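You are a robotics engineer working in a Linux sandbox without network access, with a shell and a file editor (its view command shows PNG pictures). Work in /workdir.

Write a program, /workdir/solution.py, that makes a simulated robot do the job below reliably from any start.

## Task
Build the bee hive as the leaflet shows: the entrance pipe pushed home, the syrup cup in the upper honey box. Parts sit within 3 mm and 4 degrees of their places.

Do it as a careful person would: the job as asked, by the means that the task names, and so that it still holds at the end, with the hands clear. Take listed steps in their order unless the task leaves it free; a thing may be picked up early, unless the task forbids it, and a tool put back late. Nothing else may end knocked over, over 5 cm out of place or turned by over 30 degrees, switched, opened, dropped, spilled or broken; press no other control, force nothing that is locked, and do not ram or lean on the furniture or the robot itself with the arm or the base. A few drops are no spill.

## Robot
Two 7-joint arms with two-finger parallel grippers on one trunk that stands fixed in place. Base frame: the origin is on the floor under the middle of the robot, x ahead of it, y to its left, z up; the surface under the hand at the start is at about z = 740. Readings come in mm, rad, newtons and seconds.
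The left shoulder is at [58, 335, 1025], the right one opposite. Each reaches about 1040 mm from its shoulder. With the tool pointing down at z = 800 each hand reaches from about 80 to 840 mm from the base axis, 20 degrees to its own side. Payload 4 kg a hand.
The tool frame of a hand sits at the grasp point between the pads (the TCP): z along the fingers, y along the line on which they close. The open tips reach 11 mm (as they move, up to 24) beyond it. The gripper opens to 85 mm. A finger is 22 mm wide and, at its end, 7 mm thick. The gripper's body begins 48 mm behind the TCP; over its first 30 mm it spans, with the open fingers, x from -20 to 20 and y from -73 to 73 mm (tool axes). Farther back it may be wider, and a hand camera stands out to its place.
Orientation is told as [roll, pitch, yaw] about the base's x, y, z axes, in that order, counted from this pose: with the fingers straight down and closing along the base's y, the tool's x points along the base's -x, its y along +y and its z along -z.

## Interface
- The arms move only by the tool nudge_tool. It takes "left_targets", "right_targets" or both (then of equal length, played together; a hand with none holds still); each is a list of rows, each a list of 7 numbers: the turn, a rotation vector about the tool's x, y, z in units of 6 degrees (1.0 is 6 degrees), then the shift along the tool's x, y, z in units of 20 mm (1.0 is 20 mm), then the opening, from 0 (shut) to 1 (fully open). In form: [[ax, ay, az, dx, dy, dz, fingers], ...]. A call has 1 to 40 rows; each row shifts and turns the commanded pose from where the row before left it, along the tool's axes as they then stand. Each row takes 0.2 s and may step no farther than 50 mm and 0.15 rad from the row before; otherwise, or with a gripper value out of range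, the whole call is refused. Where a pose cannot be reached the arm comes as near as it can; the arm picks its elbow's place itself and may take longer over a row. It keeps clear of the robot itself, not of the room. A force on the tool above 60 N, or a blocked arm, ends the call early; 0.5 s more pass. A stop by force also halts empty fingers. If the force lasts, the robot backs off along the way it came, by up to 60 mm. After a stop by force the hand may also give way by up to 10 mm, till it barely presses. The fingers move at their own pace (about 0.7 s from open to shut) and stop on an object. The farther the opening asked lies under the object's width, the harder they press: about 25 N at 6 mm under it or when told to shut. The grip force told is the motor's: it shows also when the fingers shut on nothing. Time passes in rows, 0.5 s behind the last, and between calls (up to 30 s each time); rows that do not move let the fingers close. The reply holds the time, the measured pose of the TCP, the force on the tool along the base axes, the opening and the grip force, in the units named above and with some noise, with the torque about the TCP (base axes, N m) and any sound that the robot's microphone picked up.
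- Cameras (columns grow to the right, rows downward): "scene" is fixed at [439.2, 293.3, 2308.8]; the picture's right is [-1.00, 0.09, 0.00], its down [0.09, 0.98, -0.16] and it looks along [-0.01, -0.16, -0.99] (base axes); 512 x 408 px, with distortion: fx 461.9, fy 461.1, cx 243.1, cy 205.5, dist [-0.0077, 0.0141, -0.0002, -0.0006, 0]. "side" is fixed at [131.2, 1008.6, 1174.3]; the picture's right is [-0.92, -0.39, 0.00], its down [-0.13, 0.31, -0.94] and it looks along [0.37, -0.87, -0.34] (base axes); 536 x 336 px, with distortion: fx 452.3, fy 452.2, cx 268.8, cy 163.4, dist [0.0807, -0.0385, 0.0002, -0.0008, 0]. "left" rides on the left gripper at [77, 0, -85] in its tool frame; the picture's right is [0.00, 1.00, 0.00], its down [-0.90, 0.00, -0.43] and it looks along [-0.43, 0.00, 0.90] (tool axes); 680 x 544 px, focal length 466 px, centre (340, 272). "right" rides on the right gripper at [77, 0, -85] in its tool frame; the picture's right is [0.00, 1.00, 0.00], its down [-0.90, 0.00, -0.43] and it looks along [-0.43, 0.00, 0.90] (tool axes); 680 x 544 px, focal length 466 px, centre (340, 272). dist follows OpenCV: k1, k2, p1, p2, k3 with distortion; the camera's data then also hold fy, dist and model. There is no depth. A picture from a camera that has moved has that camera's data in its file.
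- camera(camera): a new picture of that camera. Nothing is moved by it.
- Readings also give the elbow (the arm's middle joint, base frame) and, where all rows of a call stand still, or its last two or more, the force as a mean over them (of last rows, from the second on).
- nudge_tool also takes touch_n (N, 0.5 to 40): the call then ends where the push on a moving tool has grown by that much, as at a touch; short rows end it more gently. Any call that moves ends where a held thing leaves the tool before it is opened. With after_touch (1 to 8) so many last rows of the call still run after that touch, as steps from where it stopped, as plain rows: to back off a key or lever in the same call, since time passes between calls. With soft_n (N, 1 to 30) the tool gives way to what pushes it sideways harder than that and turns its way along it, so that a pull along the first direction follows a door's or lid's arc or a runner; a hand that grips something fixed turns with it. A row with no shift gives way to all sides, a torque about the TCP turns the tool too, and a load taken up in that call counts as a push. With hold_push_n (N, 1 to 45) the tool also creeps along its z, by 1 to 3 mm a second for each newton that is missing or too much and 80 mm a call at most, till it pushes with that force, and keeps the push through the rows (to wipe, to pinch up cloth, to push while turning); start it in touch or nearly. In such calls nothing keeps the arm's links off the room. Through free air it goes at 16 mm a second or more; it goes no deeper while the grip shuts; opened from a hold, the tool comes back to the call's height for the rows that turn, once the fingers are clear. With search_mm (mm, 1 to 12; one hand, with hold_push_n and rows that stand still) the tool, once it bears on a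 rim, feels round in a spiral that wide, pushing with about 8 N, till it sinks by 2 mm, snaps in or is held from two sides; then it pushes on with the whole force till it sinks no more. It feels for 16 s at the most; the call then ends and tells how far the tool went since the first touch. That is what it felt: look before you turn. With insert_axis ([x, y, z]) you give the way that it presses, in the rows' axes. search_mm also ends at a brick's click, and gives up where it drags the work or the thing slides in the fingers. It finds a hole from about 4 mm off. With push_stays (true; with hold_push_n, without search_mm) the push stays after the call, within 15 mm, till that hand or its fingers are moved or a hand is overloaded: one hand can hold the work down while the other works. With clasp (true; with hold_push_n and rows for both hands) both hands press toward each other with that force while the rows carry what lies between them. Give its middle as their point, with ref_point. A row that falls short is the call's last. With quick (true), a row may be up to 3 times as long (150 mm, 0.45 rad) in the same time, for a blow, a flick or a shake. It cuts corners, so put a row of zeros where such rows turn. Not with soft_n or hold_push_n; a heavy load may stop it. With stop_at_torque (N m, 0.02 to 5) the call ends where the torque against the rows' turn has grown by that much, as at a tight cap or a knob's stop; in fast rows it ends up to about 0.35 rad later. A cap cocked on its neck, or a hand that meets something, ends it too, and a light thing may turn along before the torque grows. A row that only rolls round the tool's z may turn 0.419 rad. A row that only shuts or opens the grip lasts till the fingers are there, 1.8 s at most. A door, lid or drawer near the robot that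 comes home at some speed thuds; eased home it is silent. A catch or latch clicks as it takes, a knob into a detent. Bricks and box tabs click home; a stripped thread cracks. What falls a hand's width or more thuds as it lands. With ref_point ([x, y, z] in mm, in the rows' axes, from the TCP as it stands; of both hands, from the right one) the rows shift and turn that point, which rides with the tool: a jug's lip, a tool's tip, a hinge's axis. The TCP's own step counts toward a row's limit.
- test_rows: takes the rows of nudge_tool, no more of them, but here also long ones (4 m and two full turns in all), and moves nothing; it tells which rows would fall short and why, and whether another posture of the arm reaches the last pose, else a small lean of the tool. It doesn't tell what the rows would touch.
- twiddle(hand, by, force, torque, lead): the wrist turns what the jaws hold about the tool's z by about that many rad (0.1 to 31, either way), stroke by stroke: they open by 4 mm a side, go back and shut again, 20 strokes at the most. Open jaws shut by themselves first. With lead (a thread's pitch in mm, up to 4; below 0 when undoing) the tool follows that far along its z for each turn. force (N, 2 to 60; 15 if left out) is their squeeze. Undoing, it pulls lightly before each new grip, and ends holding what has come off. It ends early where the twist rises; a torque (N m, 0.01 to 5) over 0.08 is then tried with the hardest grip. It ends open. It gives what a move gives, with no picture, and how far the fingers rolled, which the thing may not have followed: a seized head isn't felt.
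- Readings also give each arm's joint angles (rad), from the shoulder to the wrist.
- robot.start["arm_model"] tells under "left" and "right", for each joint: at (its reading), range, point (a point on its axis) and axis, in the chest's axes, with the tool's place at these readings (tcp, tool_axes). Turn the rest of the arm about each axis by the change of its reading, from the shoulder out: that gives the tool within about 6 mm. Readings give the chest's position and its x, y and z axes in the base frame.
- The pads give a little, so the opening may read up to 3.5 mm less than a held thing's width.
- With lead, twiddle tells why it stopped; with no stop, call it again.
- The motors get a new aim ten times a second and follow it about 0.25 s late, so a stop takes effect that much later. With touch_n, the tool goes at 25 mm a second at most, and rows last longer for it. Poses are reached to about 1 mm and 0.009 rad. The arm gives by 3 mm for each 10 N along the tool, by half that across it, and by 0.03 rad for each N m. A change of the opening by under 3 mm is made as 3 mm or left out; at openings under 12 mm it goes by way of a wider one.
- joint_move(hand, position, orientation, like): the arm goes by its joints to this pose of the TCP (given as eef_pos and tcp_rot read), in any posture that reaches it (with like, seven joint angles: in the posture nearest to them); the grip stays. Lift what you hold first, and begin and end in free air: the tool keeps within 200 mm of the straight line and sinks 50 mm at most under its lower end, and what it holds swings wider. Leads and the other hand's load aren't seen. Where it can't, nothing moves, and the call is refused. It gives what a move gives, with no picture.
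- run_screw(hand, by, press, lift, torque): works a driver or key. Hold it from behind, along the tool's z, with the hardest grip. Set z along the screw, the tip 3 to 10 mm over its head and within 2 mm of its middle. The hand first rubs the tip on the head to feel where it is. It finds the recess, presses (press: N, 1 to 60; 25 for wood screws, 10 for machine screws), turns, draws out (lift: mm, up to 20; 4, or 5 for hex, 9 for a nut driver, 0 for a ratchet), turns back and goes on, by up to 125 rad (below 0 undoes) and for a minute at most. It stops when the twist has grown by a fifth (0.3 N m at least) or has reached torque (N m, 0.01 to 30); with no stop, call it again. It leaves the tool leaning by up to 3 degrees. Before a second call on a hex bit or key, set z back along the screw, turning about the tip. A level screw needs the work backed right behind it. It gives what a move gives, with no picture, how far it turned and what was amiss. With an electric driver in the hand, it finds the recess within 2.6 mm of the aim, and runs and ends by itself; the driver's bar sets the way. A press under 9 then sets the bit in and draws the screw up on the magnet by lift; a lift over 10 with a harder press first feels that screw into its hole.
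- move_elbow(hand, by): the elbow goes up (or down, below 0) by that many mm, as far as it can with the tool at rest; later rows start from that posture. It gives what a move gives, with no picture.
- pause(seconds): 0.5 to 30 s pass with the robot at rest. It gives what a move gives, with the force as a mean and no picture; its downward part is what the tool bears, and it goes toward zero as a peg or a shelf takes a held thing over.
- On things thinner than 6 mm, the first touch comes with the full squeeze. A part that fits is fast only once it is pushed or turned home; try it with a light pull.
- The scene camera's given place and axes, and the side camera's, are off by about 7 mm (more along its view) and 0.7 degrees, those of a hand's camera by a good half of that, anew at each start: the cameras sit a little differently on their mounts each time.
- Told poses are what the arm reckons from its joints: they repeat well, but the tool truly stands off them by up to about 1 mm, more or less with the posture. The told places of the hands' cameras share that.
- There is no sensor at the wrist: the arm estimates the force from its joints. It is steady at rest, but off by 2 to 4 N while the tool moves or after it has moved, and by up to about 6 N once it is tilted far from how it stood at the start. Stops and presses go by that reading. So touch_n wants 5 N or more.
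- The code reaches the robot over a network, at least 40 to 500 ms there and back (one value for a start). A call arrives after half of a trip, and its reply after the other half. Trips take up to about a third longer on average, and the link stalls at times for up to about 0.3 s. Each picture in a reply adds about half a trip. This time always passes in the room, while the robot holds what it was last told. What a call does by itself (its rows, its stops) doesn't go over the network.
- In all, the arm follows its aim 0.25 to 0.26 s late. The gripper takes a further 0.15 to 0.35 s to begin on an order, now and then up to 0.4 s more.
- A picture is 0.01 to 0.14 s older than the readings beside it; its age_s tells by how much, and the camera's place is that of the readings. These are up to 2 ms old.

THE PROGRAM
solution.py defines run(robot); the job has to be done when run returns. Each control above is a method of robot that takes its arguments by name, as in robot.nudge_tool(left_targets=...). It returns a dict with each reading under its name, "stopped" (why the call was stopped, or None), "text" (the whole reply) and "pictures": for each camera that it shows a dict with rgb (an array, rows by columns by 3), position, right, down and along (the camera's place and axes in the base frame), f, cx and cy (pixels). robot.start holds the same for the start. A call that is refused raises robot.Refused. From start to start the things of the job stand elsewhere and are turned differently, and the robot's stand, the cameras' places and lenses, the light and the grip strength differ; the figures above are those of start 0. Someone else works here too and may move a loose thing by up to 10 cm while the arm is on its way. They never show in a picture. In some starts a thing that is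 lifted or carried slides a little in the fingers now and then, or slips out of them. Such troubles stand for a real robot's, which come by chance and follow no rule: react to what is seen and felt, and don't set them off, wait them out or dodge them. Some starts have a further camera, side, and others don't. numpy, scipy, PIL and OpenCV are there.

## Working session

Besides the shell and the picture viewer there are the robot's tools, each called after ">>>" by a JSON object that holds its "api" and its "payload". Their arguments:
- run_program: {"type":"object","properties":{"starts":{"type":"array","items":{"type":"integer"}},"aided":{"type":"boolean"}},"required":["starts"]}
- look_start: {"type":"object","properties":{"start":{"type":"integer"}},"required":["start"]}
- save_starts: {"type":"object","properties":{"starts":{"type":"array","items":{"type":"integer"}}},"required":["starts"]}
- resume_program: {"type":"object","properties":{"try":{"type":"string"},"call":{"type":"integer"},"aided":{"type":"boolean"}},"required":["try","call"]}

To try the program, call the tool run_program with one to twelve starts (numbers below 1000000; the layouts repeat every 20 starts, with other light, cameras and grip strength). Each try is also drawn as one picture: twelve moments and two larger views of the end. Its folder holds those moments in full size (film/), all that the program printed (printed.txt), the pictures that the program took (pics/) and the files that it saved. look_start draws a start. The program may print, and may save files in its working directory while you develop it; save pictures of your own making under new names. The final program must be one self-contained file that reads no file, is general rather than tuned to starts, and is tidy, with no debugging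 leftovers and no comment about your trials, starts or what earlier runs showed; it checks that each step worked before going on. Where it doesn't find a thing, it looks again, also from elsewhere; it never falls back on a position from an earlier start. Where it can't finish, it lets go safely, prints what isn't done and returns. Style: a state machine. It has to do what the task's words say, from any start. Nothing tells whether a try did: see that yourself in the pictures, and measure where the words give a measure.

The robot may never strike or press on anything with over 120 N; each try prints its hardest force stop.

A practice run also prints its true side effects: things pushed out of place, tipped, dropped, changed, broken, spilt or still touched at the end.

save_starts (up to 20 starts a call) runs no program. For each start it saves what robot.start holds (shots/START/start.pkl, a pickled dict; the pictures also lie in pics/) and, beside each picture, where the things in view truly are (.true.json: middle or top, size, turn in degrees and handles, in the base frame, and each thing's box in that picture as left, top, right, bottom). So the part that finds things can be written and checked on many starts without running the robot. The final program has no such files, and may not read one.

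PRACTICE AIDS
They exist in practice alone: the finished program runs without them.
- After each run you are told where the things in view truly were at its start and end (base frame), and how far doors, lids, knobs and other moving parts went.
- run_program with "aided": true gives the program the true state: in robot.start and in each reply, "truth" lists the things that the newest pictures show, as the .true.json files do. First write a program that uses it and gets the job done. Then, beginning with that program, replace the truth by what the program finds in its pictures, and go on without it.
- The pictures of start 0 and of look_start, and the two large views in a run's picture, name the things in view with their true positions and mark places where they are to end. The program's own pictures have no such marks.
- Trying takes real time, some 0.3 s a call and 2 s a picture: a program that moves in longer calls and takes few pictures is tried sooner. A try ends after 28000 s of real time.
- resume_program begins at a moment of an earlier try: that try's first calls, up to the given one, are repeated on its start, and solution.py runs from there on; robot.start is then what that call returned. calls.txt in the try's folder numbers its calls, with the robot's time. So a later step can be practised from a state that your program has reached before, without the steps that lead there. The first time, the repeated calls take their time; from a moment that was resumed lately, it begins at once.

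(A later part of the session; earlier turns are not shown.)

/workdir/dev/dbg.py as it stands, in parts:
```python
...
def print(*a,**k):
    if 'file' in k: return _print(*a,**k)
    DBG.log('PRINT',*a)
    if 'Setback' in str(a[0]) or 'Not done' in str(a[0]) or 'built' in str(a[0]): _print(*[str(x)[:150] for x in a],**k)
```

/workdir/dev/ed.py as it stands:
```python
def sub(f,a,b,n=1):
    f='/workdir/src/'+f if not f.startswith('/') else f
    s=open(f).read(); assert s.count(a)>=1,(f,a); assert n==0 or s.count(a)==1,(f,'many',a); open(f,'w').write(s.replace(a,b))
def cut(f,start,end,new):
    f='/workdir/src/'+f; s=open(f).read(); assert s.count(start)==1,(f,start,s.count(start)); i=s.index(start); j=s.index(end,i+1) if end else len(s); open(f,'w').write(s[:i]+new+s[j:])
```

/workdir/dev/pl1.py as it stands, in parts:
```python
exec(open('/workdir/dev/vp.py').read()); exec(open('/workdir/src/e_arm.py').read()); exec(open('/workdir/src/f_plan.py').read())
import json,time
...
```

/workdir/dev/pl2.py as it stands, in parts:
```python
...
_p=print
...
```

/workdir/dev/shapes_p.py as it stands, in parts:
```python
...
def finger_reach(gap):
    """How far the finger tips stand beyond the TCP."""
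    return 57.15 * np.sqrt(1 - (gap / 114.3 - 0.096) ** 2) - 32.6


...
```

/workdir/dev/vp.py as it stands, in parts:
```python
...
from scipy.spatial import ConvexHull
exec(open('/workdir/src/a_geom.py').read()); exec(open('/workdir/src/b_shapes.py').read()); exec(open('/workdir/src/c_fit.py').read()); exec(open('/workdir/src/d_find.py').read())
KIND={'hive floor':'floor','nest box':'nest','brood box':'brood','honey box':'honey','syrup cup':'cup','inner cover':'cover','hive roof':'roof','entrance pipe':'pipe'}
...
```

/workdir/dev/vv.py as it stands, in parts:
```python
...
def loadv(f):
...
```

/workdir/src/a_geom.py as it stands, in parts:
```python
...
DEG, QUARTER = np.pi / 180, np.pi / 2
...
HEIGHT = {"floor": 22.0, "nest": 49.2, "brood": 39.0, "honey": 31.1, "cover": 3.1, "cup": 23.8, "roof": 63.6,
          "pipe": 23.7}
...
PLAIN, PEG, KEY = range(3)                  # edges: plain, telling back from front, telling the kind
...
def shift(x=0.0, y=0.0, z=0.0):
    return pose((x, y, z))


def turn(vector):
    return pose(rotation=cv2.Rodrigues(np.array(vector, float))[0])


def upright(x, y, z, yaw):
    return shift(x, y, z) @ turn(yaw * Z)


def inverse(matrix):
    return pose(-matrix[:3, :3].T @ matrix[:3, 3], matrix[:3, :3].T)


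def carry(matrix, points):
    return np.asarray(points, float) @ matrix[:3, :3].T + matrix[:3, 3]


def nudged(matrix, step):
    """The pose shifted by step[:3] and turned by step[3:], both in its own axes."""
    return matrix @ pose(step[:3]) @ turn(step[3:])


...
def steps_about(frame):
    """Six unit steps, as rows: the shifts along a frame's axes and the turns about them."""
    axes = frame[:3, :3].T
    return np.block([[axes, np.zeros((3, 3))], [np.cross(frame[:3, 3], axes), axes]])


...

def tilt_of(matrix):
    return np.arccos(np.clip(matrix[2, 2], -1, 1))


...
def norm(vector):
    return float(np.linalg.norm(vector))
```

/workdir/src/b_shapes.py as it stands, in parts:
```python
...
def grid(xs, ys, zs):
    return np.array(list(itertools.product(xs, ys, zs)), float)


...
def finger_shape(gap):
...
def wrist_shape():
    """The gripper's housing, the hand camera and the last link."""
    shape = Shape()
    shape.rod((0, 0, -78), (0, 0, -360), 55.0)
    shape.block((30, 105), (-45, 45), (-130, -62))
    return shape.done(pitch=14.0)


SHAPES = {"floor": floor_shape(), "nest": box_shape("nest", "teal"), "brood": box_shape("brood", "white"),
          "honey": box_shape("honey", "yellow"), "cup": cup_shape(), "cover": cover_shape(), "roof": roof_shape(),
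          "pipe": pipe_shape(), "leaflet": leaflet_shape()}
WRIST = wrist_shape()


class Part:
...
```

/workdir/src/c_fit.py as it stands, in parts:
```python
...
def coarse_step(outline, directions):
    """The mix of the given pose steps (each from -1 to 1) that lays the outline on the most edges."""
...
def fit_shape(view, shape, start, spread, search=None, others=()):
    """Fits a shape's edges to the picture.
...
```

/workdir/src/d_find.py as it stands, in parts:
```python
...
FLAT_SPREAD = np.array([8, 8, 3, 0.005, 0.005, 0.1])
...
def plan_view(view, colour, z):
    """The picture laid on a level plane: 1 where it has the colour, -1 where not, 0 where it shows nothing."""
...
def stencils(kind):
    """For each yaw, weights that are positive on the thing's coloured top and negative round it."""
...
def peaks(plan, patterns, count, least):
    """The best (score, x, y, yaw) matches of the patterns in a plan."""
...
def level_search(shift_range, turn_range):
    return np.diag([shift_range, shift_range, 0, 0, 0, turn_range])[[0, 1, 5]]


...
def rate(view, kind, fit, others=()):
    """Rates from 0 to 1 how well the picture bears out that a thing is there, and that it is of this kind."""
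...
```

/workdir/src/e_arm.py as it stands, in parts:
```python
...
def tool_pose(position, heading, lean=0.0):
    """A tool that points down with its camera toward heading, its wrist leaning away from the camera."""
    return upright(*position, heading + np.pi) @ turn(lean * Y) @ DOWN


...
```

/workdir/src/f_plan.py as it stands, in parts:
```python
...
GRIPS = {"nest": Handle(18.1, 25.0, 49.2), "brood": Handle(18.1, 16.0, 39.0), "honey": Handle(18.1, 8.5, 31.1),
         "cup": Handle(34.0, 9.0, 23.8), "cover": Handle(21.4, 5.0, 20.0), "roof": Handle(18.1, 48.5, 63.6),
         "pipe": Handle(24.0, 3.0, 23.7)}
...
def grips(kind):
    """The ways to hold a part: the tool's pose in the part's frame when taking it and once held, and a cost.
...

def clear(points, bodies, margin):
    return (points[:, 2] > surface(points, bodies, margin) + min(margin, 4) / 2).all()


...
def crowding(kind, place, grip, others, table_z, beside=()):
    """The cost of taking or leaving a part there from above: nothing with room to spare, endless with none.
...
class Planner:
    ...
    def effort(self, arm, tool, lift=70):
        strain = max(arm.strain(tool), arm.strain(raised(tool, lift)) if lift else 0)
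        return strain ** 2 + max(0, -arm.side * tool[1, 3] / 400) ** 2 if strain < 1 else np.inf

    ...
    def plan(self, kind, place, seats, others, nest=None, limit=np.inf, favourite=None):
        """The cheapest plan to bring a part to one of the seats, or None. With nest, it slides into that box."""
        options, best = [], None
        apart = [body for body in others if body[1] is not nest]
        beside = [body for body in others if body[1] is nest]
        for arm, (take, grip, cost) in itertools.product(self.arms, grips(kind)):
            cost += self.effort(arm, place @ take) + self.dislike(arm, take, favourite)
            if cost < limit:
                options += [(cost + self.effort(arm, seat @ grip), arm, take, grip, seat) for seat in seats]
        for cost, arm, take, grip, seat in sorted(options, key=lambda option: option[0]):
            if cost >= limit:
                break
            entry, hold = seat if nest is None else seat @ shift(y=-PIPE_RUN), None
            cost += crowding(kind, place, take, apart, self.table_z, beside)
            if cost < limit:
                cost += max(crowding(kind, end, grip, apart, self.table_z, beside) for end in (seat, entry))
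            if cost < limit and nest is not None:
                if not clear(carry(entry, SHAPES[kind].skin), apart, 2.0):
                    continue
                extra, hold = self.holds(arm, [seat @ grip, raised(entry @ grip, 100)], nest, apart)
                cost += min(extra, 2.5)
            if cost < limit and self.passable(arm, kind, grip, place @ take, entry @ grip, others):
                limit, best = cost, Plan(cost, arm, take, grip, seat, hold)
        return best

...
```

```bash
cd /workdir && cat src/d_find.py
```

```text
# ---------------------------------------------------------------- finding things

PLAN_PITCH = 3.0
PLAN_X, PLAN_Y = np.arange(120, 1200, PLAN_PITCH), np.arange(-900, 900, PLAN_PITCH)
PLAN_POINTS = grid(PLAN_X, PLAN_Y, [0])

# kind: the colour of its top, the height of that, and how often that top repeats in a full turn (0: round)
TOPS = {"floor": ("cedar", 22, 2), "nest": ("cedar", 49, 4), "brood": ("cedar", 39, 4), "honey": ("cedar", 31, 4),
        "roof": ("red", 38, 2), "cup": ("red", 17, 0), "cover": ("blue", 14, 0), "pipe": ("orange", 15, 0)}
FLAT_SPREAD = np.array([8, 8, 3, 0.005, 0.005, 0.1])


def surface(points, bodies, margin=0.0):
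    """The top of the highest body under or over each point, with the bodies grown sideways by margin."""
    top = np.full(len(points), -np.inf)
    for shape, place in bodies:
        near = np.flatnonzero(np.linalg.norm(points[:, :2] - place[:2, 3], axis=1) < shape.radius + margin)
        for normals, offsets, _ in shape.solids if len(near) else ():
            normals = normals @ place[:3, :3].T
            room = (offsets + normals @ place[:3, 3] + margin * np.linalg.norm(normals[:, :2], axis=1)
                    - points[near, :2] @ normals[:, :2].T)
            rising = np.where(np.abs(normals[:, 2]) < 1e-6, 1e-6, normals[:, 2])
            high, low = (room / rising)[:, rising > 0].min(1), (room / rising)[:, rising < 0].max(1)
            top[near] = np.maximum(top[near], np.where(high >= low, high, -np.inf))
    return top


def plan_view(view, colour, z):
    """The picture laid on a level plane: 1 where it has the colour, -1 where not, 0 where it shows nothing."""
    points = PLAN_POINTS + z * Z
    shown = view.shows(points)
    plan = np.zeros(len(points), np.float32)
    values = cv2.GaussianBlur(view.colour(colour), (0, 0), 1.0)
    plan[shown] = 2 * ndimage.map_coordinates(values, view.project(points[shown]).T[::-1], order=1) - 1
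    return plan.reshape(len(PLAN_X), len(PLAN_Y))


@functools.lru_cache(maxsize=None)
def stencils(kind):
    """For each yaw, weights that are positive on the thing's coloured top and negative round it."""
    repeats = TOPS[kind][2] if kind in TOPS else 1
    reach = int((SHAPES[kind].radius + 16 if repeats else 33) / PLAN_PITCH)
    steps = np.arange(-reach, reach + 1) * PLAN_PITCH
    yaws = np.arange(0, 2 * np.pi / repeats - 1e-6, 5 * DEG) if repeats else [0.0]
    points, result = grid(steps, steps, [0]), []
    for yaw in yaws:
        if repeats:
            inside = surface(points, [(SHAPES[kind], turn(yaw * Z))]) > 10
        else:
            inside = np.linalg.norm(points, axis=1) < {"cup": 17, "cover": 11, "pipe": 13}[kind]
        inside = inside.reshape(len(steps), -1)
        distance = ndimage.distance_transform_edt(~inside) * PLAN_PITCH
        around = (distance > (0 if repeats else 6)) & (distance < 16)
        result.append((yaw, (inside / inside.sum() - around / around.sum()).astype(np.float32) / 2))
    return result


def peaks(plan, patterns, count, least):
    """The best (score, x, y, yaw) matches of the patterns in a plan."""
    if not plan.any():
        return []
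    box = ndimage.find_objects((plan != 0).astype(int))[0]
    scores = np.array([cv2.filter2D(plan[box], -1, weights, borderType=cv2.BORDER_CONSTANT) for _, weights in patterns])
    best = scores.max(0)
    tops = np.argwhere((best == ndimage.maximum_filter(best, 21)) & (best > least))
    found = [(best[i, j], PLAN_X[box[0]][i], PLAN_Y[box[1]][j], patterns[scores[:, i, j].argmax()][0]) for i, j in tops]
    return sorted(found, reverse=True)[:count]


def colour_match(view, shape, place, others=()):
    """How well the shape's spots have their colours: the worst colour counts, and a hidden one as middling."""
    points, facing = carry(place, shape.spots[:, :3]), shape.spots[:, 3:] @ place[:3, :3].T
    shown, names = view.shows(points, [(shape, place), *others]), np.array(shape.colours)
    shown &= ~facing.any(1) | ((facing * unit(view.camera[:3, 3] - points)).sum(1) > 0.2)
    pixels, shares = view.project(points), []
    for name in set(shape.colours):
        values = sample(cv2.dilate(view.colour(name), np.ones((5, 5))), pixels[None])[0][shown & (names == name)]
        shares.append((values.sum() + 1.4) / (len(values) + 2))
    return min(shares)


def level_search(shift_range, turn_range):
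    return np.diag([shift_range, shift_range, 0, 0, 0, turn_range])[[0, 1, 5]]


def peg_evidence(view, shape, place, others=()):
    outline = Outline(view, shape, place, others)
    pegs = outline.tags == PEG
    if not pegs.any():
        return 0.0
    offset, clear = outline.matches(2)
    return float((clear * np.exp(-0.5 * (offset / 0.8) ** 2) - 0.35)[pegs].sum())


def twins(kind, place):
    """The poses in which a part looks as it does at place, but for its pegs or their holes."""
    if kind == "floor":
        return [place, place @ shift(y=-35.4) @ turn(np.pi * Z)]
    return [place @ turn(k * QUARTER * Z) for k in range(4 if kind in (*BOXES, "cover") else 1)]


def rate(view, kind, fit, others=()):
    """Rates from 0 to 1 how well the picture bears out that a thing is there, and that it is of this kind."""
    shape = SHAPES[kind]
    keyed = min(1, fit.tag_support[KEY] / 0.55) if (shape.edges[:, 10] == KEY).any() else 1
    colour = colour_match(view, shape, fit.place, others)
    fit.presence = fit.support * np.sqrt(min(1, colour / 0.7))
    fit.quality = fit.support * keyed * np.sqrt(colour)
    return fit


def share_shown(view, kind, place, others=()):
    return view.shows(carry(place, SHAPES[kind].skin + 0.5 * Z), others).mean()


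def detect(view, kind, table_z, others=()):
    """Fits of the things in the picture that may be of this kind, standing on the table."""
    colour, height, _ = TOPS[kind]
    turns, turn_range = {"cover": (np.arange(5) * 18, 10), "pipe": (np.arange(12) * 30, 16),
                         "roof": ((0, 90), 4), "floor": ((0, 90), 4)}.get(kind, ((0,), 4))
    search, fits = level_search(6, turn_range * DEG)[:2 if kind == "cup" else 3], []
    for _, x, y, yaw in peaks(plan_view(view, colour, table_z + height), stencils(kind), 3, 0.33):
        centred = shift(*-middle_of(kind, np.eye(4))[:2])
        starts = [upright(x, y, table_z, yaw) @ inverse(centred) @ turn(more * DEG * Z) @ centred for more in turns]
        fit = max((fit_shape(view, SHAPES[kind], start, FLAT_SPREAD, search, others) for start in starts),
                  key=lambda fit: fit.support)
        if all(norm((fit.place - other.place)[:3, 3]) > 5 for other in fits):
            fits.append(rate(view, kind, fit, others))
    return fits


def overlap(kind, place, part):
    reach = sum({"cup": 15, "pipe": 10}.get(name, 58) for name in (kind, part.kind))
    return norm((middle_of(kind, place) - part.middle())[:2]) < reach


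def recognise(views, wanted, table_z, known=()):
    """The parts of the wanted kinds that stand on the table in the pictures, beside those already known."""
    groups, wanted, found = [], list(wanted), []
    for kind in sorted(set(wanted)):
        seen = [(view, fit.place, fit.quality * share_shown(view, kind, fit.place))
                for view in views for fit in detect(view, kind, table_z, bodies_of(known))]
        seen = [entry for entry in seen if entry[2] > 0.25]
        for _, place, worth in seen:
            mates = [entry for entry in seen if norm(middle_of(kind, entry[1]) - middle_of(kind, place)) < 16]
            groups.append((sum(entry[2] ** 3 for entry in mates) + worth ** 3, kind, place, mates))
    for worth, kind, place, mates in sorted(groups, key=lambda group: -group[0]):
        if worth > 0.2 and kind in wanted and not any(overlap(kind, place, part) for part in [*known, *found]):
            def evidence(guess):
                return sum(peg_evidence(view, SHAPES[kind], min(twins(kind, seen_at),
                                                                key=lambda twin: angle_between(twin, guess)))
                           for view, seen_at, _ in mates)
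            wanted.remove(kind)
            found.append(Part(kind, max(twins(kind, place), key=evidence)))
            found[-1].worth = worth  #dbg
    return found


def find_leaflet(views, table_z):
    """A list with the leaflet, found by the white of its foot, or an empty one."""
    plans = np.array([plan_view(view, "white", table_z) for view in views])
    plan = plans.sum(0) / np.maximum((plans != 0).sum(0), 1).astype(np.float32)
    steps = np.arange(-90, 91) * PLAN_PITCH
    patterns = []
    for yaw in np.arange(-140, -39, 2) * DEG:
        x, y, _ = carry(turn(-yaw * Z), grid(steps, steps, [0])).T.reshape(3, len(steps), -1)
        inside = (np.abs(x) < 210) & (y > 0) & (y < 40)
        around = (np.abs(x) < 255) & (y > -30) & (y < 40) & ~inside
        patterns.append((yaw, (inside / inside.sum() - around / around.sum()).astype(np.float32) / 2))
    return [Part("leaflet", upright(x, y, table_z, yaw)) for _, x, y, yaw in peaks(plan, patterns, 1, 0.3)]


def calibrate(parts, views, table_z):
    """Finds how each hand's camera sits on its mount, and the table's height, from parts seen several times.

    Returns the mounts by hand and the height, and moves parts and cameras to where the pictures agree.
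    """
    large = [part for part in parts if part.kind not in ("cup", "pipe")]
    sightings, least_noise = [], np.diag([0.35, 0.35, 0.35, 0.003, 0.003, 0.0015]) ** 2
    for (index, part), view in itertools.product(enumerate(large), views):
        if share_shown(view, part.kind, part.place) > 0.6:
            fit = fit_shape(view, part.shape, part.place, np.array([8, 8, 8, 0.05, 0.05, 0.1]),
                            level_search(10, 2 * DEG), bodies_of(other for other in parts if other is not part))
            if fit.support > 0.6:
                weight = np.linalg.inv(np.linalg.inv(fit.information + 1e-3 * np.eye(6)) + least_noise)
                sightings.append((index, HANDS.index(view.hand), view.told, inverse(view.camera) @ fit.place,
                                  np.linalg.cholesky(weight).T))
    scales = np.array([3, 3, 6, 0.006, 0.006, 0.006, 0.7, 0.7, 0.7] * 2 + [3] + [10, 10, 0.05] * len(large))

    def unpack(values):
        """Each hand's mount and the offset of its reckoning, the table's height, and the parts' poses."""
        values = values * scales
        places = [upright(part.place[0, 3] + x, part.place[1, 3] + y, table_z + values[18], yaw_of(part.place) + yaw)
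                  for part, (x, y, yaw) in zip(large, values[19:].reshape(-1, 3))]
        return *np.hsplit(values[:18].reshape(2, 9), [6]), table_z + values[18], places

    def misses(values):
        mounts, offsets, _, places = unpack(values)
        rows = [root @ step_between(pose(offsets[hand]) @ nudged(told, mounts[hand]) @ seen, places[index])
                for index, hand, told, seen, root in sightings]
        return np.concatenate([values] + [row * (1 + row @ row / 6) ** -0.3 for row in rows])

    result = optimize.least_squares(misses, np.zeros(len(scales)), max_nfev=25)
    mounts, _, height, places = unpack(result.x)
    for part, place in zip(large, places):
        part.place = place
    for view in views:
        view.camera = nudged(view.told, mounts[HANDS.index(view.hand)])
    print("   cal", len(sightings), "rms", np.sqrt(np.mean(result.fun ** 2)).round(2), "z", round(height, 2), np.round(mounts * [1, 1, 1, 57.3, 57.3, 57.3], 2).tolist())  #dbg
    return mounts, height
```

```bash
cd /workdir && grep -n -B7 -A3 "left the tool" runs/027_start61/log.txt | grep -v PRINT | cut -c1-170 | head -60; grep -h "plan honey" runs/027_start61/log.txt; grep -h inhand runs/027_start61/log.txt | cut -c1-120; echo; grep -n -B8 "slid too far" runs/027_start71/log.txt | cut -c1-170;  echo; grep -n -B8 -A22 "did not close" runs/027_start76/log.txt | cut -c1-170
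```

```text
156-    fit honey [0.3 -0.5 0.7 -0.0 -0.1 0.1] sup 0.78 p 0.78 n 338 true-est [-0.1 1.0 -1.2] yaw -0.3 tilt 0
157-    plan honey right 0.17 True [0. 0. 0.] False
158-    
159-== pick honey t=408.5 call=178 cpu=58
160-    pic 43 over_honey right call=180
161-    fit honey [0.2 -0.0 -0.2 0.0 -0.2 -0.0] sup 0.78 p 0.78 n 236 true-est [-0.0 1.2 -1.0] yaw -0.3 tilt 0
162-    gap 18.0 F [ 0. -0. -1.] [-0.2 -0.5 -0.6 -0.2 0.2 -0.2]
163:    STOP right stopped in row 4 (right hand): the held thing left the tool; the commanded pose is now the measured one
165-    
166-== recover honey t=421.9 call=186 cpu=58
167-    
--
218-    fit honey [-0.3 0.4 1.3 -0.0 0.0 0.0] sup 0.79 p 0.79 n 292 true-est [-1.2 1.4 -1.8] yaw -0.2 tilt 0
219-    plan honey left 0.06 True [-0. 10.  0.] False
220-    
221-== pick honey t=499.8 call=227 cpu=60
222-    pic 54 over_honey left call=229
223-    fit honey [-0.1 0.2 -0.8 0.1 -0.0 0.0] sup 0.72 p 0.72 n 203 true-est [-1.0 1.5 -0.9] yaw -0.2 tilt 0
224-    gap 18.0 F [-2.  0.  1.] [0.0 -0.1 0.4 -0.1 0.3 0.3]
225:    STOP left stopped in row 1 (left hand): the held thing left the tool; the commanded pose is now the measured one
227-    
228-== recover honey t=514.4 call=236 cpu=61
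229-    
--
239-    fit honey [-0.2 0.0 0.2 -0.0 0.0 -0.0] sup 0.79 p 0.79 n 292 true-est [-0.7 0.9 -1.7] yaw -0.4 tilt 0
240-    plan honey left 0.1 True [0. 0. 0.] False
241-    
242-== pick honey t=528.1 call=245 cpu=61
243-    pic 58 over_honey left call=247
244-    fit honey [-0.1 0.4 -0.9 0.1 0.2 0.0] sup 0.77 p 0.77 n 240 true-est [-0.3 0.9 -0.8] yaw -0.4 tilt 0
245-    gap 18.0 F [-2.  0.  0.] [0.1 0.1 -0.7 0.0 0.1 0.3]
246:    STOP left stopped in row 4 (left hand): the held thing left the tool; the commanded pose is now the measured one
248-    
249-== recover honey t=541.8 call=253 cpu=61
250-    
    plan honey right 0.17 True [0. 0. 0.] False
    plan honey right 0.17 True [0. 0. 0.] False
    plan honey right 0.3 True [ 0. 10.  0.] False
    plan honey right 0.3 True [ 0. 10.  0.] False
    plan honey left 0.06 True [-0. 10.  0.] False
    plan honey left 0.06 True [-0. 10.  0.] False
    plan honey left 0.1 True [0. 0. 0.] False
    plan honey left 0.1 True [0. 0. 0.] False
    plan honey left 0.1 True [  0. -10.   0.] False
    plan honey left 0.1 True [  0. -10.   0.] False
    inhand nest [0.3 0.1 -0.3 0.1 0.2 0.1] sup 0.82 n 138 true-est [0.7 0.6 -1.1] yaw 0.4 tilt 0
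    inhand nest [-0.2 -0.6 0.6 -0.1 0.4 0.1] sup 0.79 n 137 true-est [-0.2 1.3 0.0] yaw 0.1 tilt 0
    inhand pipe [0.1 0.3 0.5 0.1 -1.5 -0.2] sup 0.73 n 82 true-est [0.0 -0.5 -0.2] yaw 0.0 tilt 0
    inhand pipe [-0.1 -0.1 0.4 0.1 0.6 -0.0] sup 0.70 n 94 true-est [-0.0 0.2 -0.2] yaw -0.1 tilt 2
    inhand pipe [0.0 -0.3 0.3 -0.1 -1.2 -0.1] sup 0.68 n 88 true-est [-0.0 0.1 -0.6] yaw -0.0 tilt 0
    inhand pipe [0.2 0.1 0.0 -0.1 -0.3 -0.2] sup 0.64 n 98 true-est [-0.2 0.5 -0.8] yaw -0.3 tilt 1
    inhand pipe [-0.3 -0.2 -0.4 -0.1 1.4 -0.0] sup 0.74 n 82 true-est [0.1 -0.1 -1.1] yaw -0.4 tilt 2
    inhand brood [-0.3 -0.0 0.3 0.1 -0.1 0.1] sup 0.78 n 170 true-est [0.1 0.9 -0.8] yaw -0.0 tilt 0
    inhand brood [-0.0 0.0 0.1 -0.4 0.1 0.0] sup 0.78 n 172 true-est [0.0 -0.0 -1.3] yaw -0.3 tilt 0
    inhand honey [0.1 -0.2 0.6 -0.1 -0.5 0.0] sup 0.69 n 120 true-est [0.5 0.6 -0.1] yaw 0.5 tilt 0
    inhand honey [0.0 0.5 -0.4 -0.1 -0.3 0.0] sup 0.74 n 118 true-est [0.3 -0.2 -0.6] yaw 0.1 tilt 0
    inhand honey [-0.2 0.0 -0.5 -0.1 -0.0 -0.0] sup 0.65 n 160 true-est [-0.4 0.1 -1.0] yaw -0.1 tilt 0
    inhand honey [0.1 -0.2 0.5 -0.0 0.1 0.0] sup 0.70 n 153 true-est [0.0 -0.1 -1.2] yaw -0.0 tilt 0
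    inhand cup [-0.2 0.0 0.5 0.1 -0.7 0.0] sup 0.80 n 81 true-est [-0.5 0.3 -0.2] yaw -38.3 tilt 0
    inhand cup [0.0 0.2 0.1 0.1 0.2 0.0] sup 0.85 n 78 true-est [0.8 0.8 -0.0] yaw -39.1 tilt 1
    inhand cover [0.0 -0.1 0.3 0.3 0.1 0.2] sup 0.83 n 88 true-est [0.0 0.2 -1.1] yaw 0.2 tilt 0
    inhand cover [-0.2 0.1 3.5 0.3 0.0 -2.3] sup 0.78 n 93 true-est [-0.0 0.2 -0.9] yaw -0.1 tilt 0
    inhand roof [-0.1 0.4 -0.4 -0.0 -0.0 0.1] sup 0.87 n 140 true-est [0.1 -0.0 -0.9] yaw -0.2 tilt 0
    inhand roof [-0.8 -0.2 3.1 0.0 0.2 -0.0] sup 0.81 n 148 true-est [-0.8 0.1 -1.3] yaw -0.3 tilt 0

14-    plan nest left 0.0 True [0. 0. 0.] False
15-    
16-== pick nest t=120.0 call=38 cpu=27
17-    pic 17 over_nest left call=40
18-    fit nest [-0.2 -0.4 0.3 0.0 0.1 -0.0] sup 0.84 p 0.84 n 257 true-est [0.3 -1.0 -1.0] yaw -0.2 tilt 0
19-    gap 18.2 F [-1. -1.  1.] [0.1 0.3 -0.6 0.0 -0.0 -0.0]
20-    pic 18 held_nest left call=48
21-    inhand nest [-0.6 -0.8 21.4 -0.4 0.2 0.3] sup 0.52 n 201 true-est [0.7 -1.7 -4.2] yaw 0.1 tilt 3
22:    PRINT Setback: the nest box has slid too far in the fingers

47-    pic 22 at_pipe right call=67
48-    fit pipe [0.6 1.7 -0.0 0.0 0.0 -0.3] sup 0.83 p 0.83 n 106 true-est [0.3 -0.7 0.0] yaw 0.3 tilt 0
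49-    plan pipe right 2.88 True [  0. -10.   0.] False
50-    
51-== pick pipe t=144.3 call=67 cpu=28
52-    pic 23 over_pipe right call=69
53-    fit pipe [0.1 0.0 -0.1 0.0 -0.0 -0.1] sup 0.82 p 0.82 n 96 true-est [0.3 -0.8 0.1] yaw 0.4 tilt 0
54-    gap 11.5 F [ 0. -0.  1.] [0.4 0.2 -0.1 -0.1 0.0 0.3]
55:    PRINT Setback: the fingers did not close on the entrance pipe
56-    
57-== recover pipe t=154.1 call=74 cpu=28
58-    
59-== choose pipe t=158.2 call=77 cpu=28
60-    pic 24 at_pipe right call=80
61-    fit pipe [-4.1 7.4 0.0 -0.0 -0.0 1.8] sup 0.04 p 0.01 n 108 true-est [94.8 37.8 0.0] yaw -14.3 tilt 0
62-    search pipe [(array([ 628., -397.,  741.]), np.float64(0.96))]
63-    pic 25 at_pipe right call=82
64-    fit pipe [0.2 -0.2 0.0 0.0 -0.0 0.3] sup 0.77 p 0.77 n 115 true-est [0.4 -0.7 -0.5] yaw -0.7 tilt 0
65-    plan pipe right 2.31 False [-0. 30.  0.] False
66-    
67-== inspect pipe t=163.2 call=82 cpu=52
68-    pic 26 at_pipe right call=84
69-    fit pipe [0.0 0.1 -0.0 -0.0 -0.0 -0.7] sup 0.82 p 0.82 n 102 true-est [0.4 -0.9 -0.5] yaw 0.0 tilt 0
70-    plan pipe right 2.31 False [-0. 30.  0.] False
71-    
72-== pick pipe t=188.4 call=84 cpu=75
73-    pic 27 over_pipe right call=86
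74-    fit pipe [-0.1 -0.1 0.1 -0.0 0.0 0.3] sup 0.81 p 0.81 n 100 true-est [0.5 -0.7 -0.6] yaw -0.3 tilt 0
75-    gap 24.1 F [ 0.  0. -0.] [0.0 0.4 -0.2 -0.2 0.3 -0.1]
76-    pic 28 held_pipe right call=94
77-    inhand pipe [-0.9 -0.3 0.9 -0.0 0.7 0.1] sup 0.60 n 97 true-est [0.0 -0.9 0.4] yaw 0.8 tilt 0
```

```bash
cd /workdir && cat src/c_fit.py; cat dev/vv.py; ls dev
```

```text
# ---------------------------------------------------------------- pictures

# Limits on a colour's tint against the table's: weights of red and of yellow, the sums for "not" and for "fully".
COLOURS = {"cedar": ((1, -0.45, 0.03, 0.08), (1, 0, 0.32, 0.22)),
           "red": ((1, -1.5, 0.25, 0.45), (1, 0, 0.12, 0.25)),
           "orange": ((1, 0, 0.18, 0.3), (1, -1.5, 0.55, 0.35)),
           "blue": ((0, 1, -0.42, -0.55), (1, 0, -0.2, -0.3)),
           "teal": ((1, 0, -0.1, -0.2), (1, -1, -0.06, -0.16)),
           "yellow": ((0, 1, 0.15, 0.3), (1, 0, 0.28, 0.2)),
           "white": ((0, 1, -0.05, -0.1), (1, -1, -0.06, 0.0), (1, 0, 0.01, -0.03))}


class View:
    """A picture with its camera's pose (x right, y down, z along the view)."""

    def __init__(self, picture, hand, mount=np.zeros(6), hiders=(), table_tint=None):
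        axes = np.array([picture["right"], picture["down"], picture["along"]], float).T
        self.told = pose(picture["position"], Rotation.from_matrix(axes).as_matrix())
        self.hand, self.camera, self.hiders = hand, nudged(self.told, mount), list(hiders)
        self.focus, self.middle = picture["f"], np.array([picture["cx"], picture["cy"]]) - 0.5
        rgb = np.asarray(picture["rgb"], np.float32)
        self.size = np.array(rgb.shape[1::-1])
        opponent = np.array([[1 / 3, 1 / 3, 1 / 3], [1.2, -1.2, 0], [0.3, 0.6, -0.9]], np.float32)
        self.channels = cv2.GaussianBlur(rgb, (0, 0), 0.7) @ opponent.T
        self.tints = -np.diff(np.log(cv2.GaussianBlur(rgb, (0, 0), 1.0) + 8), axis=-1)
        self.table_tint = self.wood_tint() if table_tint is None else table_tint

    def wood_tint(self):
        """The commonest brownish tint (log of red over green, and of green over blue)."""
        tints = self.tints[::4, ::4].reshape(-1, 2)
        counts, reds, yellows = np.histogram2d(*tints.T, bins=60, range=((0.05, 0.65), (0.2, 0.8)))
        i, j = np.unravel_index(ndimage.gaussian_filter(counts, 1.5).argmax(), counts.shape)
        return np.array([reds[i], yellows[j]], np.float32) + 0.005

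    def colour(self, name):
        """How much each pixel has the named colour, from 0 to 1."""
        red, yellow = np.moveaxis(self.tints - self.table_tint, -1, 0)
        share = np.float32(1)
        for of_red, of_yellow, none, full in COLOURS[name]:
            share = share * np.clip((of_red * red + of_yellow * yellow - none) / (full - none), 0, 1)
        return share * (self.channels[..., 0] > 45) if name == "white" else share

    def project(self, points):
        local = carry(inverse(self.camera), points)
        return local[..., :2] / np.maximum(local[..., 2:], 1e-3) * self.focus + self.middle

    def shows(self, points, bodies=(), border=3):
        """Which points lie in the picture with none of the (shape, pose) bodies in front."""
        pixels = self.project(points)
        shown = ((pixels >= border) & (pixels < self.size - 1 - border)).all(-1)
        shown[shown] = ~hidden(points[shown], self.camera[:3, 3], list(bodies) + self.hiders)
        return shown


def hidden(points, eye, bodies, skin=0.12):
    """Which points have a solid between them and the eye."""
    blocked = np.zeros(len(points), bool)
    for shape, place in bodies:
        back = inverse(place)
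        starts = carry(back, points)
        rays = carry(back, eye) - starts
        for normals, offsets, _ in shape.solids:
            room, rate = offsets - skin - starts @ normals.T, rays @ normals.T
            limit = room / np.where(np.abs(rate) < 1e-9, 1e-9, rate)
            enter = np.where(rate < -1e-9, limit, 0).max(1, initial=0)
            leave = np.where(rate >= -1e-9, limit, 1).min(1, initial=1)
            blocked |= enter < leave
    return blocked


def sample(image, pixels):
    flat = np.asarray(pixels, np.float32).reshape(pixels.shape[0], -1, 2)
    values = cv2.remap(image, flat, None, cv2.INTER_LINEAR, borderMode=cv2.BORDER_REPLICATE)
    return values.reshape(pixels.shape[:-1] + image.shape[2:])


class Outline:
    """The edge points of a shape that a view should show, and how they move with the shape's pose."""

    def __init__(self, view, shape, place, others=(), keep=None):
        rows = shape.edges
        spine, along, radius, facing = rows[:, :3], rows[:, 3:6], rows[:, 6:7], rows[:, 7:10]
        eye = carry(inverse(place), view.camera[:3, 3])
        across = unit(np.cross(along, eye - spine))
        crease = (radius[:, 0] > 0) & ((np.cross(across, along) * facing).sum(1) > 0.76)
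        local = spine + radius * np.where(crease[:, None], facing, across)
        if keep is None:
            keep = ~facing.any(1) | crease | ((np.sign(radius) * across * facing).sum(1) > 0.68)
            keep[keep] = view.shows(carry(place, local[keep]), [(shape, place), *others])
        self.keep, self.local, self.tags, self.soft = keep, local[keep], rows[keep, 10], crease[keep]
        self.pixels = view.project(carry(place, self.local))
        slopes = np.stack([view.project(carry(place, self.local + 0.1 * axis)) - self.pixels
                           for axis in np.eye(3)], -1) / 0.1
        self.tangents = unit(np.einsum("nij,nj->ni", slopes, along[keep]))
        self.normals = self.tangents[:, ::-1] * (1, -1)
        by_shift = np.einsum("ni,nij->nj", self.normals, slopes)
        self.jacobian = np.hstack([by_shift, np.cross(self.local, by_shift)])
        self.view = view

    def profiles(self, reach):
        """Edge strength across each point, in half pixels from -reach to reach."""
        steps = np.arange(-2 * reach - 1, 2 * reach + 2) / 2
        line = self.pixels[:, None] + steps[:, None] * self.normals[:, None]
        width = np.where(self.tags == PEG, 0.5, 1.5)[:, None, None] * self.tangents[:, None]
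        colours = sum(sample(self.view.channels, line + k * width) for k in (-1, 0, 1)) / 3
        level = ndimage.uniform_filter1d(colours[..., 0], 13, axis=1, mode="nearest")[:, 1:-1] + 25
        return np.linalg.norm(colours[:, 2:] - colours[:, :-2], axis=-1) / level

    def crowding(self):
        """Low weight for points on a soft crease or with another edge of the shape right beside them."""
        gaps = self.pixels[None] - self.pixels[:, None]
        sideways = np.abs((gaps * self.normals[:, None]).sum(-1))
        lengthways = np.abs((gaps * self.tangents[:, None]).sum(-1))
        parallel = np.abs(self.tangents @ self.tangents.T) > 0.95
        apart = np.linalg.norm(self.local[None] - self.local[:, None], axis=-1) > 12
        return np.where((parallel & apart & (sideways < 3) & (lengthways < 5)).any(1), 0.15, 1 - 0.6 * self.soft)

    def matches(self, reach):
        """The offset of the best nearby edge from each point, and how clear that edge is (0 to 1)."""
        strength = self.profiles(reach + 1)
        before, here, after = strength[:, :-2], strength[:, 1:-1], strength[:, 2:]
        offsets = (np.arange(here.shape[1]) - (here.shape[1] - 1) / 2) / 2
        worth = np.where((here >= before) & (here > after), here, 0) * np.exp(-(offsets / reach) ** 2)
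        best = np.arange(len(worth)), worth.argmax(1)
        bend = np.minimum(before[best] - 2 * here[best] + after[best], -1e-6)
        offset = offsets[best[1]] + np.clip((before[best] - after[best]) / (4 * bend), -0.25, 0.25)
        return offset, np.where(worth[best] > 0, clearness(here[best]), 0)


def clearness(strength):
    return strength ** 2 / (strength ** 2 + 0.03 ** 2)


class Fit:
    """A shape's pose as fitted to a picture, with the share of its edges that were found."""

    def __init__(self, place, support=0.0, count=0, information=np.zeros((6, 6)), tag_support=(0, 0, 0)):
        self.place, self.support, self.count = place, support, count
        self.information, self.tag_support, self.presence, self.quality = information, tag_support, 0.0, 0.0


def coarse_step(outline, directions):
    """The mix of the given pose steps (each from -1 to 1) that lays the outline on the most edges."""
    moves = outline.jacobian @ directions.T
    spans = np.percentile(np.abs(moves), 90, axis=0)
    reach = int(min(60, np.abs(moves).sum(1).max() + 2))
    coarseness = max(1.5, (np.prod(2 * spans + 1) / 6000) ** (1 / len(spans)))
    worth = clearness(outline.profiles(reach) / 2)
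    worth = ndimage.gaussian_filter1d(worth, 0.8 * coarseness, axis=1)
    grid = np.array(list(itertools.product(
        *[np.linspace(-1, 1, 2 * int(np.ceil(span / coarseness)) + 1) for span in spans])), np.float32)
    columns = np.clip(np.rint(2 * (grid @ moves.T.astype(np.float32) + reach)), 0, 4 * reach).astype(np.int32)
    scores = worth[np.arange(len(moves)), columns] @ outline.crowding()
    return grid[np.argmax(scores * (1 - 0.02 * (grid ** 2).sum(1)))] @ directions


def fit_shape(view, shape, start, spread, search=None, others=()):
    """Fits a shape's edges to the picture.

    spread holds the expected error of the start pose (six values, or six rows of pose steps);
    search holds the pose steps over which a coarse search is made first.
    """
    spread = np.diag(spread) if np.ndim(spread) == 1 else spread
    prior = np.linalg.inv(spread.T @ spread)
    place, outline = start, Outline(view, shape, start, others)
    if len(outline.pixels) < 12:
        return Fit(start)
    if search is not None:
        place = nudged(place, coarse_step(outline, search))
    keep = None
    for reach, fresh in ((4, True), (3, False), (3, False), (2, True), (2, False), (2, False)):
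        outline = Outline(view, shape, place, others, None if fresh else keep)
        if len(outline.pixels) < 12:
            return Fit(start)
        if fresh:
            keep, crowding = outline.keep, outline.crowding()
        offset, clear = outline.matches(reach)
        step, anchor = np.zeros(6), prior @ step_between(place, start)
        for _ in range(4):
            miss = offset - outline.jacobian @ step
            weight = crowding * clear / (1 + (miss / (0.3 * reach)) ** 2) ** 2
            information = outline.jacobian.T * weight @ outline.jacobian
            step = np.linalg.solve(information + prior, outline.jacobian.T @ (weight * offset) + anchor)
        place = nudged(place, step)
    found = clear * np.exp(-0.5 * (miss / 0.8) ** 2)
    by_tag = [found[outline.tags == tag].sum() / max(4, (outline.tags == tag).sum()) for tag in range(3)]
    return Fit(place, np.average(found, weights=crowding), len(found), information, by_tag)


exec(open('/workdir/dev/vp.py').read())
import os
def loadv(f):
    p=pickle.load(open(f,'rb')); pic=dict(p['pic']); pic['rgb']=cv2.imdecode(np.frombuffer(pic['rgb'],np.uint8),1)
    v=View(pic,p['hand'],table_tint=p['tint']); v.camera=p['camera']; v.rgb=pic['rgb']; v.p=p; v.file=f
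    v.tool=tool_of(p['read'],p['hand'])
    v.hiders=[(finger_shape(int(np.clip(round(p['read'][h+'_finger_gap']),0,85))),tool_of(p['read'],h)) for h in HANDS]
    v.things=[]
    for k,T,cur,built in p['things']:
        if cur and p['held'] is not None and 'held' in f: T=v.tool@p['held']
        v.things.append((k,T,cur,built))
    return v
def vfile(run,n): return glob.glob(f'/workdir/runs/{run}/v{n:03d}_*.pkl')[0]
def mont(ims,cols,out):
    h=max(i.shape[0] for i in ims); w=max(i.shape[1] for i in ims)
    ims=[cv2.copyMakeBorder(i,0,h-i.shape[0],0,w-i.shape[1],0) for i in ims]
    while len(ims)%cols: ims.append(ims[0]*0)
    cv2.imwrite(out,np.vstack([np.hstack(ims[r:r+cols]) for r in range(0,len(ims),cols)]))
if __name__=='__main__' and len(sys.argv)>2 and sys.argv[0].endswith('vv.py'):
    ims=[]; run=sys.argv[1]
    over=not any(a=='raw' for a in sys.argv)
    for a in sys.argv[2:]:
        if a=='raw': continue
        if ':' in a: run,a=a.split(':')
        v=loadv(vfile(run,int(a))); B=[(SHAPES[k],T) for k,T,_,_ in v.things]
        im=draw(v,[(s,T,[b for b in B if b[1] is not T]) for s,T in B] if over else [],s=1,gain=1.3)
        cv2.putText(im,run[4:]+' '+os.path.basename(v.file)[:-4],(5,18),0,0.6,(0,255,0),1); ims.append(im)
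    mont(ims,min(len(ims),2 if len(ims)<=4 else 3),'/tmp/m.png')
armx.py
ba0.py
ba1.py
chain.py
col1.py
dbg.py
det1.py
det2.py
drift.py
ed.py
ex_head.py
exm.py
exp1.py
exp2.py
exp_common.py
exs.py
lib0.py
meas.py
mont.py
pl1.py
pl2.py
plerr.py
rel.py
rollst.py
shapes_p.py
sv1.py
sv2.py
t1.py
vp.py
vv.py
```

```bash
cd /workdir && export OMP_NUM_THREADS=1 && grep -n "fit_shape(\|tilt_of" src/*.py | cut -c1-150; python3 - <<'E'
exec(open('dev/ed.py').read())
sub('a_geom.py','''def tilt_of(matrix):
    return np.arccos(np.clip(matrix[2, 2], -1, 1))
''','''def on_end(matrix):
    """Whether a part stands with its y up, as the pipe may on its head after a fall."""
    return bool(matrix[2, 1] > 0.7)
''')
sub('b_shapes.py','''WRIST = wrist_shape()
''','''WRIST = wrist_shape()
ON_END = shift(z=10.85) @ turn(QUARTER * X)     # from the pipe lying to the pipe standing on its head
''')
sub('c_fit.py','''def fit_shape(view, shape, start, spread, search=None, others=()):''','''def fit_shape(view, shape, start, spread, search, others=()):''')
sub('c_fit.py','''    spread holds the expected error of the start pose (six values, or six rows of pose steps);
    search holds the pose steps over which a coarse search is made first.
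    """
    spread = np.diag(spread) if np.ndim(spread) == 1 else spread
''','''    spread holds the expected error of the start pose: six rows of pose steps, or six values in axes with z up.
    search holds the steps, in the same axes, over which a coarse search is made first.
    """
    if np.ndim(spread) == 1:
        axes = steps_about(turn(-QUARTER * X * on_end(start)))
        spread, search = spread[:, None] * axes, search @ axes
''')
sub('c_fit.py','''    if search is not None:
        place = nudged(place, coarse_step(outline, search))
    keep = None
''','''    place, keep = nudged(place, coarse_step(outline, search)), None
''')
sub('d_find.py','''        fit = max((fit_shape(view, SHAPES[kind], start, FLAT_SPREAD, search, others) for start in starts),''','''        starts += [start @ shift(y=HEIGHT[kind] / 2) @ ON_END for start in starts[:3] if kind == "pipe"]
        fit = max((fit_shape(view, SHAPES[kind], start, FLAT_SPREAD, search, others) for start in starts),''')
E
cat dev/vp.py | head -20
cat > dev/end1.py <<'E'
exec(open('/workdir/dev/vv.py').read())
def hyp(v):
    tz=v.p['table_z']; out=[]
    others=[(SHAPES[k],T) for k,T,_,_ in v.things if k!='pipe']
    t=[t for t in v.p['truth'] or [] if t['name']=='entrance pipe']
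    if not t or t[0]['centre'][2]>770: return
    t=t[0]
    for _,x,y,yaw in peaks(plan_view(v,'orange',tz+15),stencils('pipe'),3,0.33):
        if norm(np.array([x,y])-t['centre'][:2])>30: continue
        st=[upright(x,y,tz,a*30*DEG) for a in range(12)]; s2=[s@shift(y=11.85)@ON_END for s in st[:3]]
        r=[rate(v,'pipe',max((fit_shape(v,SHAPES['pipe'],s,FLAT_SPREAD,level_search(6,16*DEG),others) for s in S),key=lambda f:f.support),others) for S in(st,s2)]
        return t['centre'][2]>758,norm(v.camera[:3,3]-[x,y,tz]),r
R=[]
fs=sorted(glob.glob('/workdir/runs/027_start60/v*_at_pipe.pkl'))[:14]+sorted(glob.glob('/workdir/runs/027_start60/v0[2-5]*_sweep.pkl'))+sorted(glob.glob('/workdir/runs/027_start[67][1-9]/v*_at_pipe.pkl'))+sorted(glob.glob('/workdir/runs/027_start[67][1-9]/v0[01]*_sweep.pkl'))
for f in fs:
    h=hyp(loadv(f))
    if h:
        up,d,(a,b)=h
        if up or a.support-b.support<0.12: print(f[14:],up,round(d),'lying %.2f %.2f  end %.2f %.2f n %d'%(a.support,a.quality,b.support,b.quality,b.count))
        R.append((up,a.support,b.support,a.quality,b.quality))
R=np.array(R); print(len(R),R[R[:,0]==0].mean(0))
E
python3 dev/end1.py
```

```text
src/a_geom.py:80:def tilt_of(matrix):
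src/c_fit.py:157:def fit_shape(view, shape, start, spread, search=None, others=()):
src/d_find.py:125:        fit = max((fit_shape(view, SHAPES[kind], start, FLAT_SPREAD, search, others) for start in starts),
src/d_find.py:182:            fit = fit_shape(view, part.shape, part.place, np.array([8, 8, 8, 0.05, 0.05, 0.1]),
src/g_build.py:481:        return rate(view, part.kind, fit_shape(view, part.shape, start, spread, search, others), others)
import pickle,glob,sys
from scipy.spatial import ConvexHull
exec(open('/workdir/src/a_geom.py').read()); exec(open('/workdir/src/b_shapes.py').read()); exec(open('/workdir/src/c_fit.py').read()); exec(open('/workdir/src/d_find.py').read())
KIND={'hive floor':'floor','nest box':'nest','brood box':'brood','honey box':'honey','syrup cup':'cup','inner cover':'cover','hive roof':'roof','entrance pipe':'pipe'}
def true_pose(t):
    k=KIND[t['name']]; T=upright(t['centre'][0],t['centre'][1],740 if t['foot_top_z'][0]<742 else t['foot_top_z'][0],t['yaw']*DEG)
    if k=='floor': T=T@shift(0,17.5,0)
    if k=='pipe': T=T@shift(0,-12.5,0)
    return k,T
def tool_of(read,h):
    return pose(read[h+'_eef_pos'],Rotation.from_euler('xyz',read[h+'_tcp_rot']).as_matrix()@np.diag([-1,1,-1.]))
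def draw(view,items,s=2,gain=1.2):
    im=cv2.resize(np.clip(view.rgb[:,:,::-1]*gain,0,255).astype(np.uint8),None,fx=s,fy=s,interpolation=cv2.INTER_CUBIC)
    for sh,T,others in items:
        o=Outline(view,sh,T,others)
        if len(o.pixels)==0: continue
        off,cl=o.matches(2)
        for p,f,c in zip(o.pixels,off,cl):
            cv2.circle(im,tuple(int(round(v)) for v in (p+0.5)*s-0.5),1,(0,255,0) if abs(f)<1 and c>0.3 else (255,0,255),-1)
    return im
027_start60/v025_at_pipe.pkl True 270 lying 0.48 0.29  end 0.76 0.75 n 115
027_start60/v026_at_pipe.pkl True 270 lying 0.50 0.31  end 0.76 0.75 n 115
027_start60/v027_at_pipe.pkl True 436 lying 0.48 0.16  end 0.79 0.77 n 117
027_start60/v028_at_pipe.pkl True 452 lying 0.50 0.17  end 0.73 0.72 n 119
027_start60/v092_at_pipe.pkl True 274 lying 0.47 0.12  end 0.75 0.74 n 119
027_start60/v093_at_pipe.pkl True 444 lying 0.50 0.23  end 0.64 0.63 n 121
027_start60/v094_at_pipe.pkl True 444 lying 0.48 0.11  end 0.76 0.75 n 111
027_start60/v125_at_pipe.pkl True 273 lying 0.48 0.10  end 0.78 0.77 n 118
027_start60/v126_at_pipe.pkl True 273 lying 0.47 0.13  end 0.78 0.76 n 118
027_start60/v127_at_pipe.pkl True 442 lying 0.48 0.21  end 0.66 0.65 n 121
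027_start60/v045_sweep.pkl True 506 lying 0.50 0.14  end 0.74 0.73 n 120
027_start60/v049_sweep.pkl True 480 lying 0.51 0.07  end 0.83 0.82 n 110
027_start60/v050_sweep.pkl True 514 lying 0.47 0.15  end 0.70 0.69 n 118
027_start60/v051_sweep.pkl True 529 lying 0.60 0.28  end 0.74 0.73 n 110
027_start60/v055_sweep.pkl True 571 lying 0.64 0.46  end 0.79 0.78 n 121
027_start60/v057_sweep.pkl True 473 lying 0.45 0.12  end 0.77 0.76 n 110
027_start60/v058_sweep.pkl True 595 lying 0.55 0.28  end 0.69 0.68 n 119
027_start71/v031_at_pipe.pkl False 270 lying 0.64 0.42  end 0.53 0.24 n 111
027_start67/v013_sweep.pkl False 457 lying 0.54 0.52  end 0.65 0.06 n 69
027_start73/v012_sweep.pkl False 494 lying 0.75 0.73  end 0.73 0.20 n 49
027_start74/v003_sweep.pkl False 646 lying 0.65 0.60  end 0.64 0.00 n 51
027_start78/v008_sweep.pkl False 479 lying 0.68 0.54  end 0.62 0.12 n 110
102 [0.         0.78925443 0.48016011 0.76993125 0.12804365]
```

```bash
cd /workdir && export OMP_NUM_THREADS=1 && python3 - <<'E'
exec(open('dev/ed.py').read())
sub('d_find.py','''                  key=lambda fit: fit.support)
        if all(norm''','''                  key=lambda fit: fit.support + 0.5 * fit.tag_support[KEY] * (kind == "pipe"))
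        if all(norm''')
sub('f_plan.py','''def clear(points, bodies, margin):''','''@functools.lru_cache(maxsize=None)
def laying_grips():
    """The like for a pipe that stands on its head: slanting grips from its four sides, by which it can be laid down."""
    middle, result = shift(z=HEIGHT["pipe"] / 2), []
    for (side, lean), k in itertools.product(((1, -30), (1, -37), (-1, 50), (-1, 60)), range(4)):
        grip = middle @ tool_pose(6 * Y, side * QUARTER, lean * DEG) @ shift(z=-1 - finger_reach(GRIPS["pipe"].width))
        result.append((middle @ turn(k * QUARTER * Y) @ inverse(middle) @ grip, grip, 0.0))
    return result


def clear(points, bodies, margin):''')
sub('f_plan.py','''        for arm, (take, grip, cost) in itertools.product(self.arms, grips(kind)):
            cost += self.effort(arm, place @ take)''','''        for arm, (take, grip, cost) in itertools.product(self.arms, laying_grips() if on_end(place) else grips(kind)):
            cost += self.effort(arm, place @ take)''')
E
python3 - <<'E'
import sys; sys.argv=['x']
exec(open('dev/pl2.py').read())
mid=shift(z=11.85)
for y,z,tt in ((6,0,-1),(3,3,3),(3,3,5),(4,4,6),(2,2,3)):
  print(y,z,tt)
  for side,lean in ((1,-30),(1,-37),(-1,50),(-1,60)):
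    g=mid@tool_pose((0,y,z),side*QUARTER,lean*DEG)@shift(z=tt-finger_reach(24))
    r=[]
    for P in (ON_END,np.eye(4)):
        r+= [carry(P@g,finger_shape(24).skin)[:,2].min(),carry(P@g,WRIST.skin)[:,2].min(),crowding('pipe',shift(z=740)@P,g,[],740)]
    pad=carry(g,grid(np.linspace(-11,11,23),[0],finger_reach(24)-np.arange(38)))
    print('  ',side,lean,np.round(r,1),'area',((abs(pad[:,1])<10.85)&(abs(pad[:,2]-11.85)<11.85)).sum())
E
```

```text
(no output)
```

```bash
cd /workdir && export OMP_NUM_THREADS=1 && python3 - <<'E'
import sys; sys.argv=['x']
exec(open('dev/pl2.py').read())
mid=shift(z=11.85)
for y,z,tt in ((6,0,-1),(0,0,0),(0,0,1),(0,0,-1),(1,1,1)):
  _p(y,z,tt)
  for side,lean in ((1,-30),(1,-37),(-1,50),(-1,60)):
    g=mid@tool_pose((0,y,z),side*QUARTER,lean*DEG)@shift(z=tt-finger_reach(24))
    r=[]
    for P in (ON_END,np.eye(4)):
        r+= [carry(P@g,finger_shape(24).skin)[:,2].min(),carry(P@g,WRIST.skin)[:,2].min(),crowding('pipe',shift(z=740)@P,g,[],740)]
    pad=carry(g,grid(np.linspace(-11,11,23),[0],finger_reach(24)-np.arange(38)))
    _p('  ',side,lean,np.round(r,1),'area',((abs(pad[:,1])<10.85)&(abs(pad[:,2]-11.85)<11.85)).sum())
E
```

```text
6 0 -1
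   1 -30 [ 7.8 20.8  0.   7.2 34.8  0. ] area 134
   1 -37 [ 8.7 35.   0.   6.  18.3  0. ] area 127
   -1 50 [10.5 16.1  0.   4.1 36.   0. ] area 112
   -1 60 [12.2 39.8  0.   2.8 15.8  0. ] area 104
0 0 0
   1 -30 [ 1.3 14.3  0.   6.3 34.   0. ] area 252
   1 -37 [ 2.1 28.4  0.   5.2 17.5  0. ] area 251
   -1 50 [ 3.8  9.4  0.   3.4 35.4  0. ] area 247
   -1 60 [ 5.3 33.   0.   2.3 15.3  0. ] area 249
0 0 1
   1 -30 [ 0.8 13.8  0.   5.5 33.1  0. ] area 275
   1 -37 [ 1.4 27.8  0.   4.4 16.7  0. ] area 274
   -1 50 [ 3.   8.6  0.   2.8 34.8  0. ] area 270
   -1 60 [ 4.5 32.1  0.   1.8 14.8  0. ] area 272
0 0 -1
   1 -30 [ 1.8 14.8  0.   7.2 34.8  0. ] area 229
   1 -37 [ 2.7 29.   0.   6.  18.3  0. ] area 228
   -1 50 [ 4.5 10.1  0.   4.1 36.   0. ] area 224
   -1 60 [ 6.2 33.8  0.   2.8 15.8  0. ] area 226
1 1 1
   1 -30 [ 1.8 14.8  0.   6.5 34.1  0. ] area 242
   1 -37 [ 2.4 28.8  0.   5.4 17.7  0. ] area 241
   -1 50 [ 4.   9.6  0.   3.8 35.8  0. ] area 238
   -1 60 [ 5.5 33.1  0.   2.8 15.8  0. ] area 240
```

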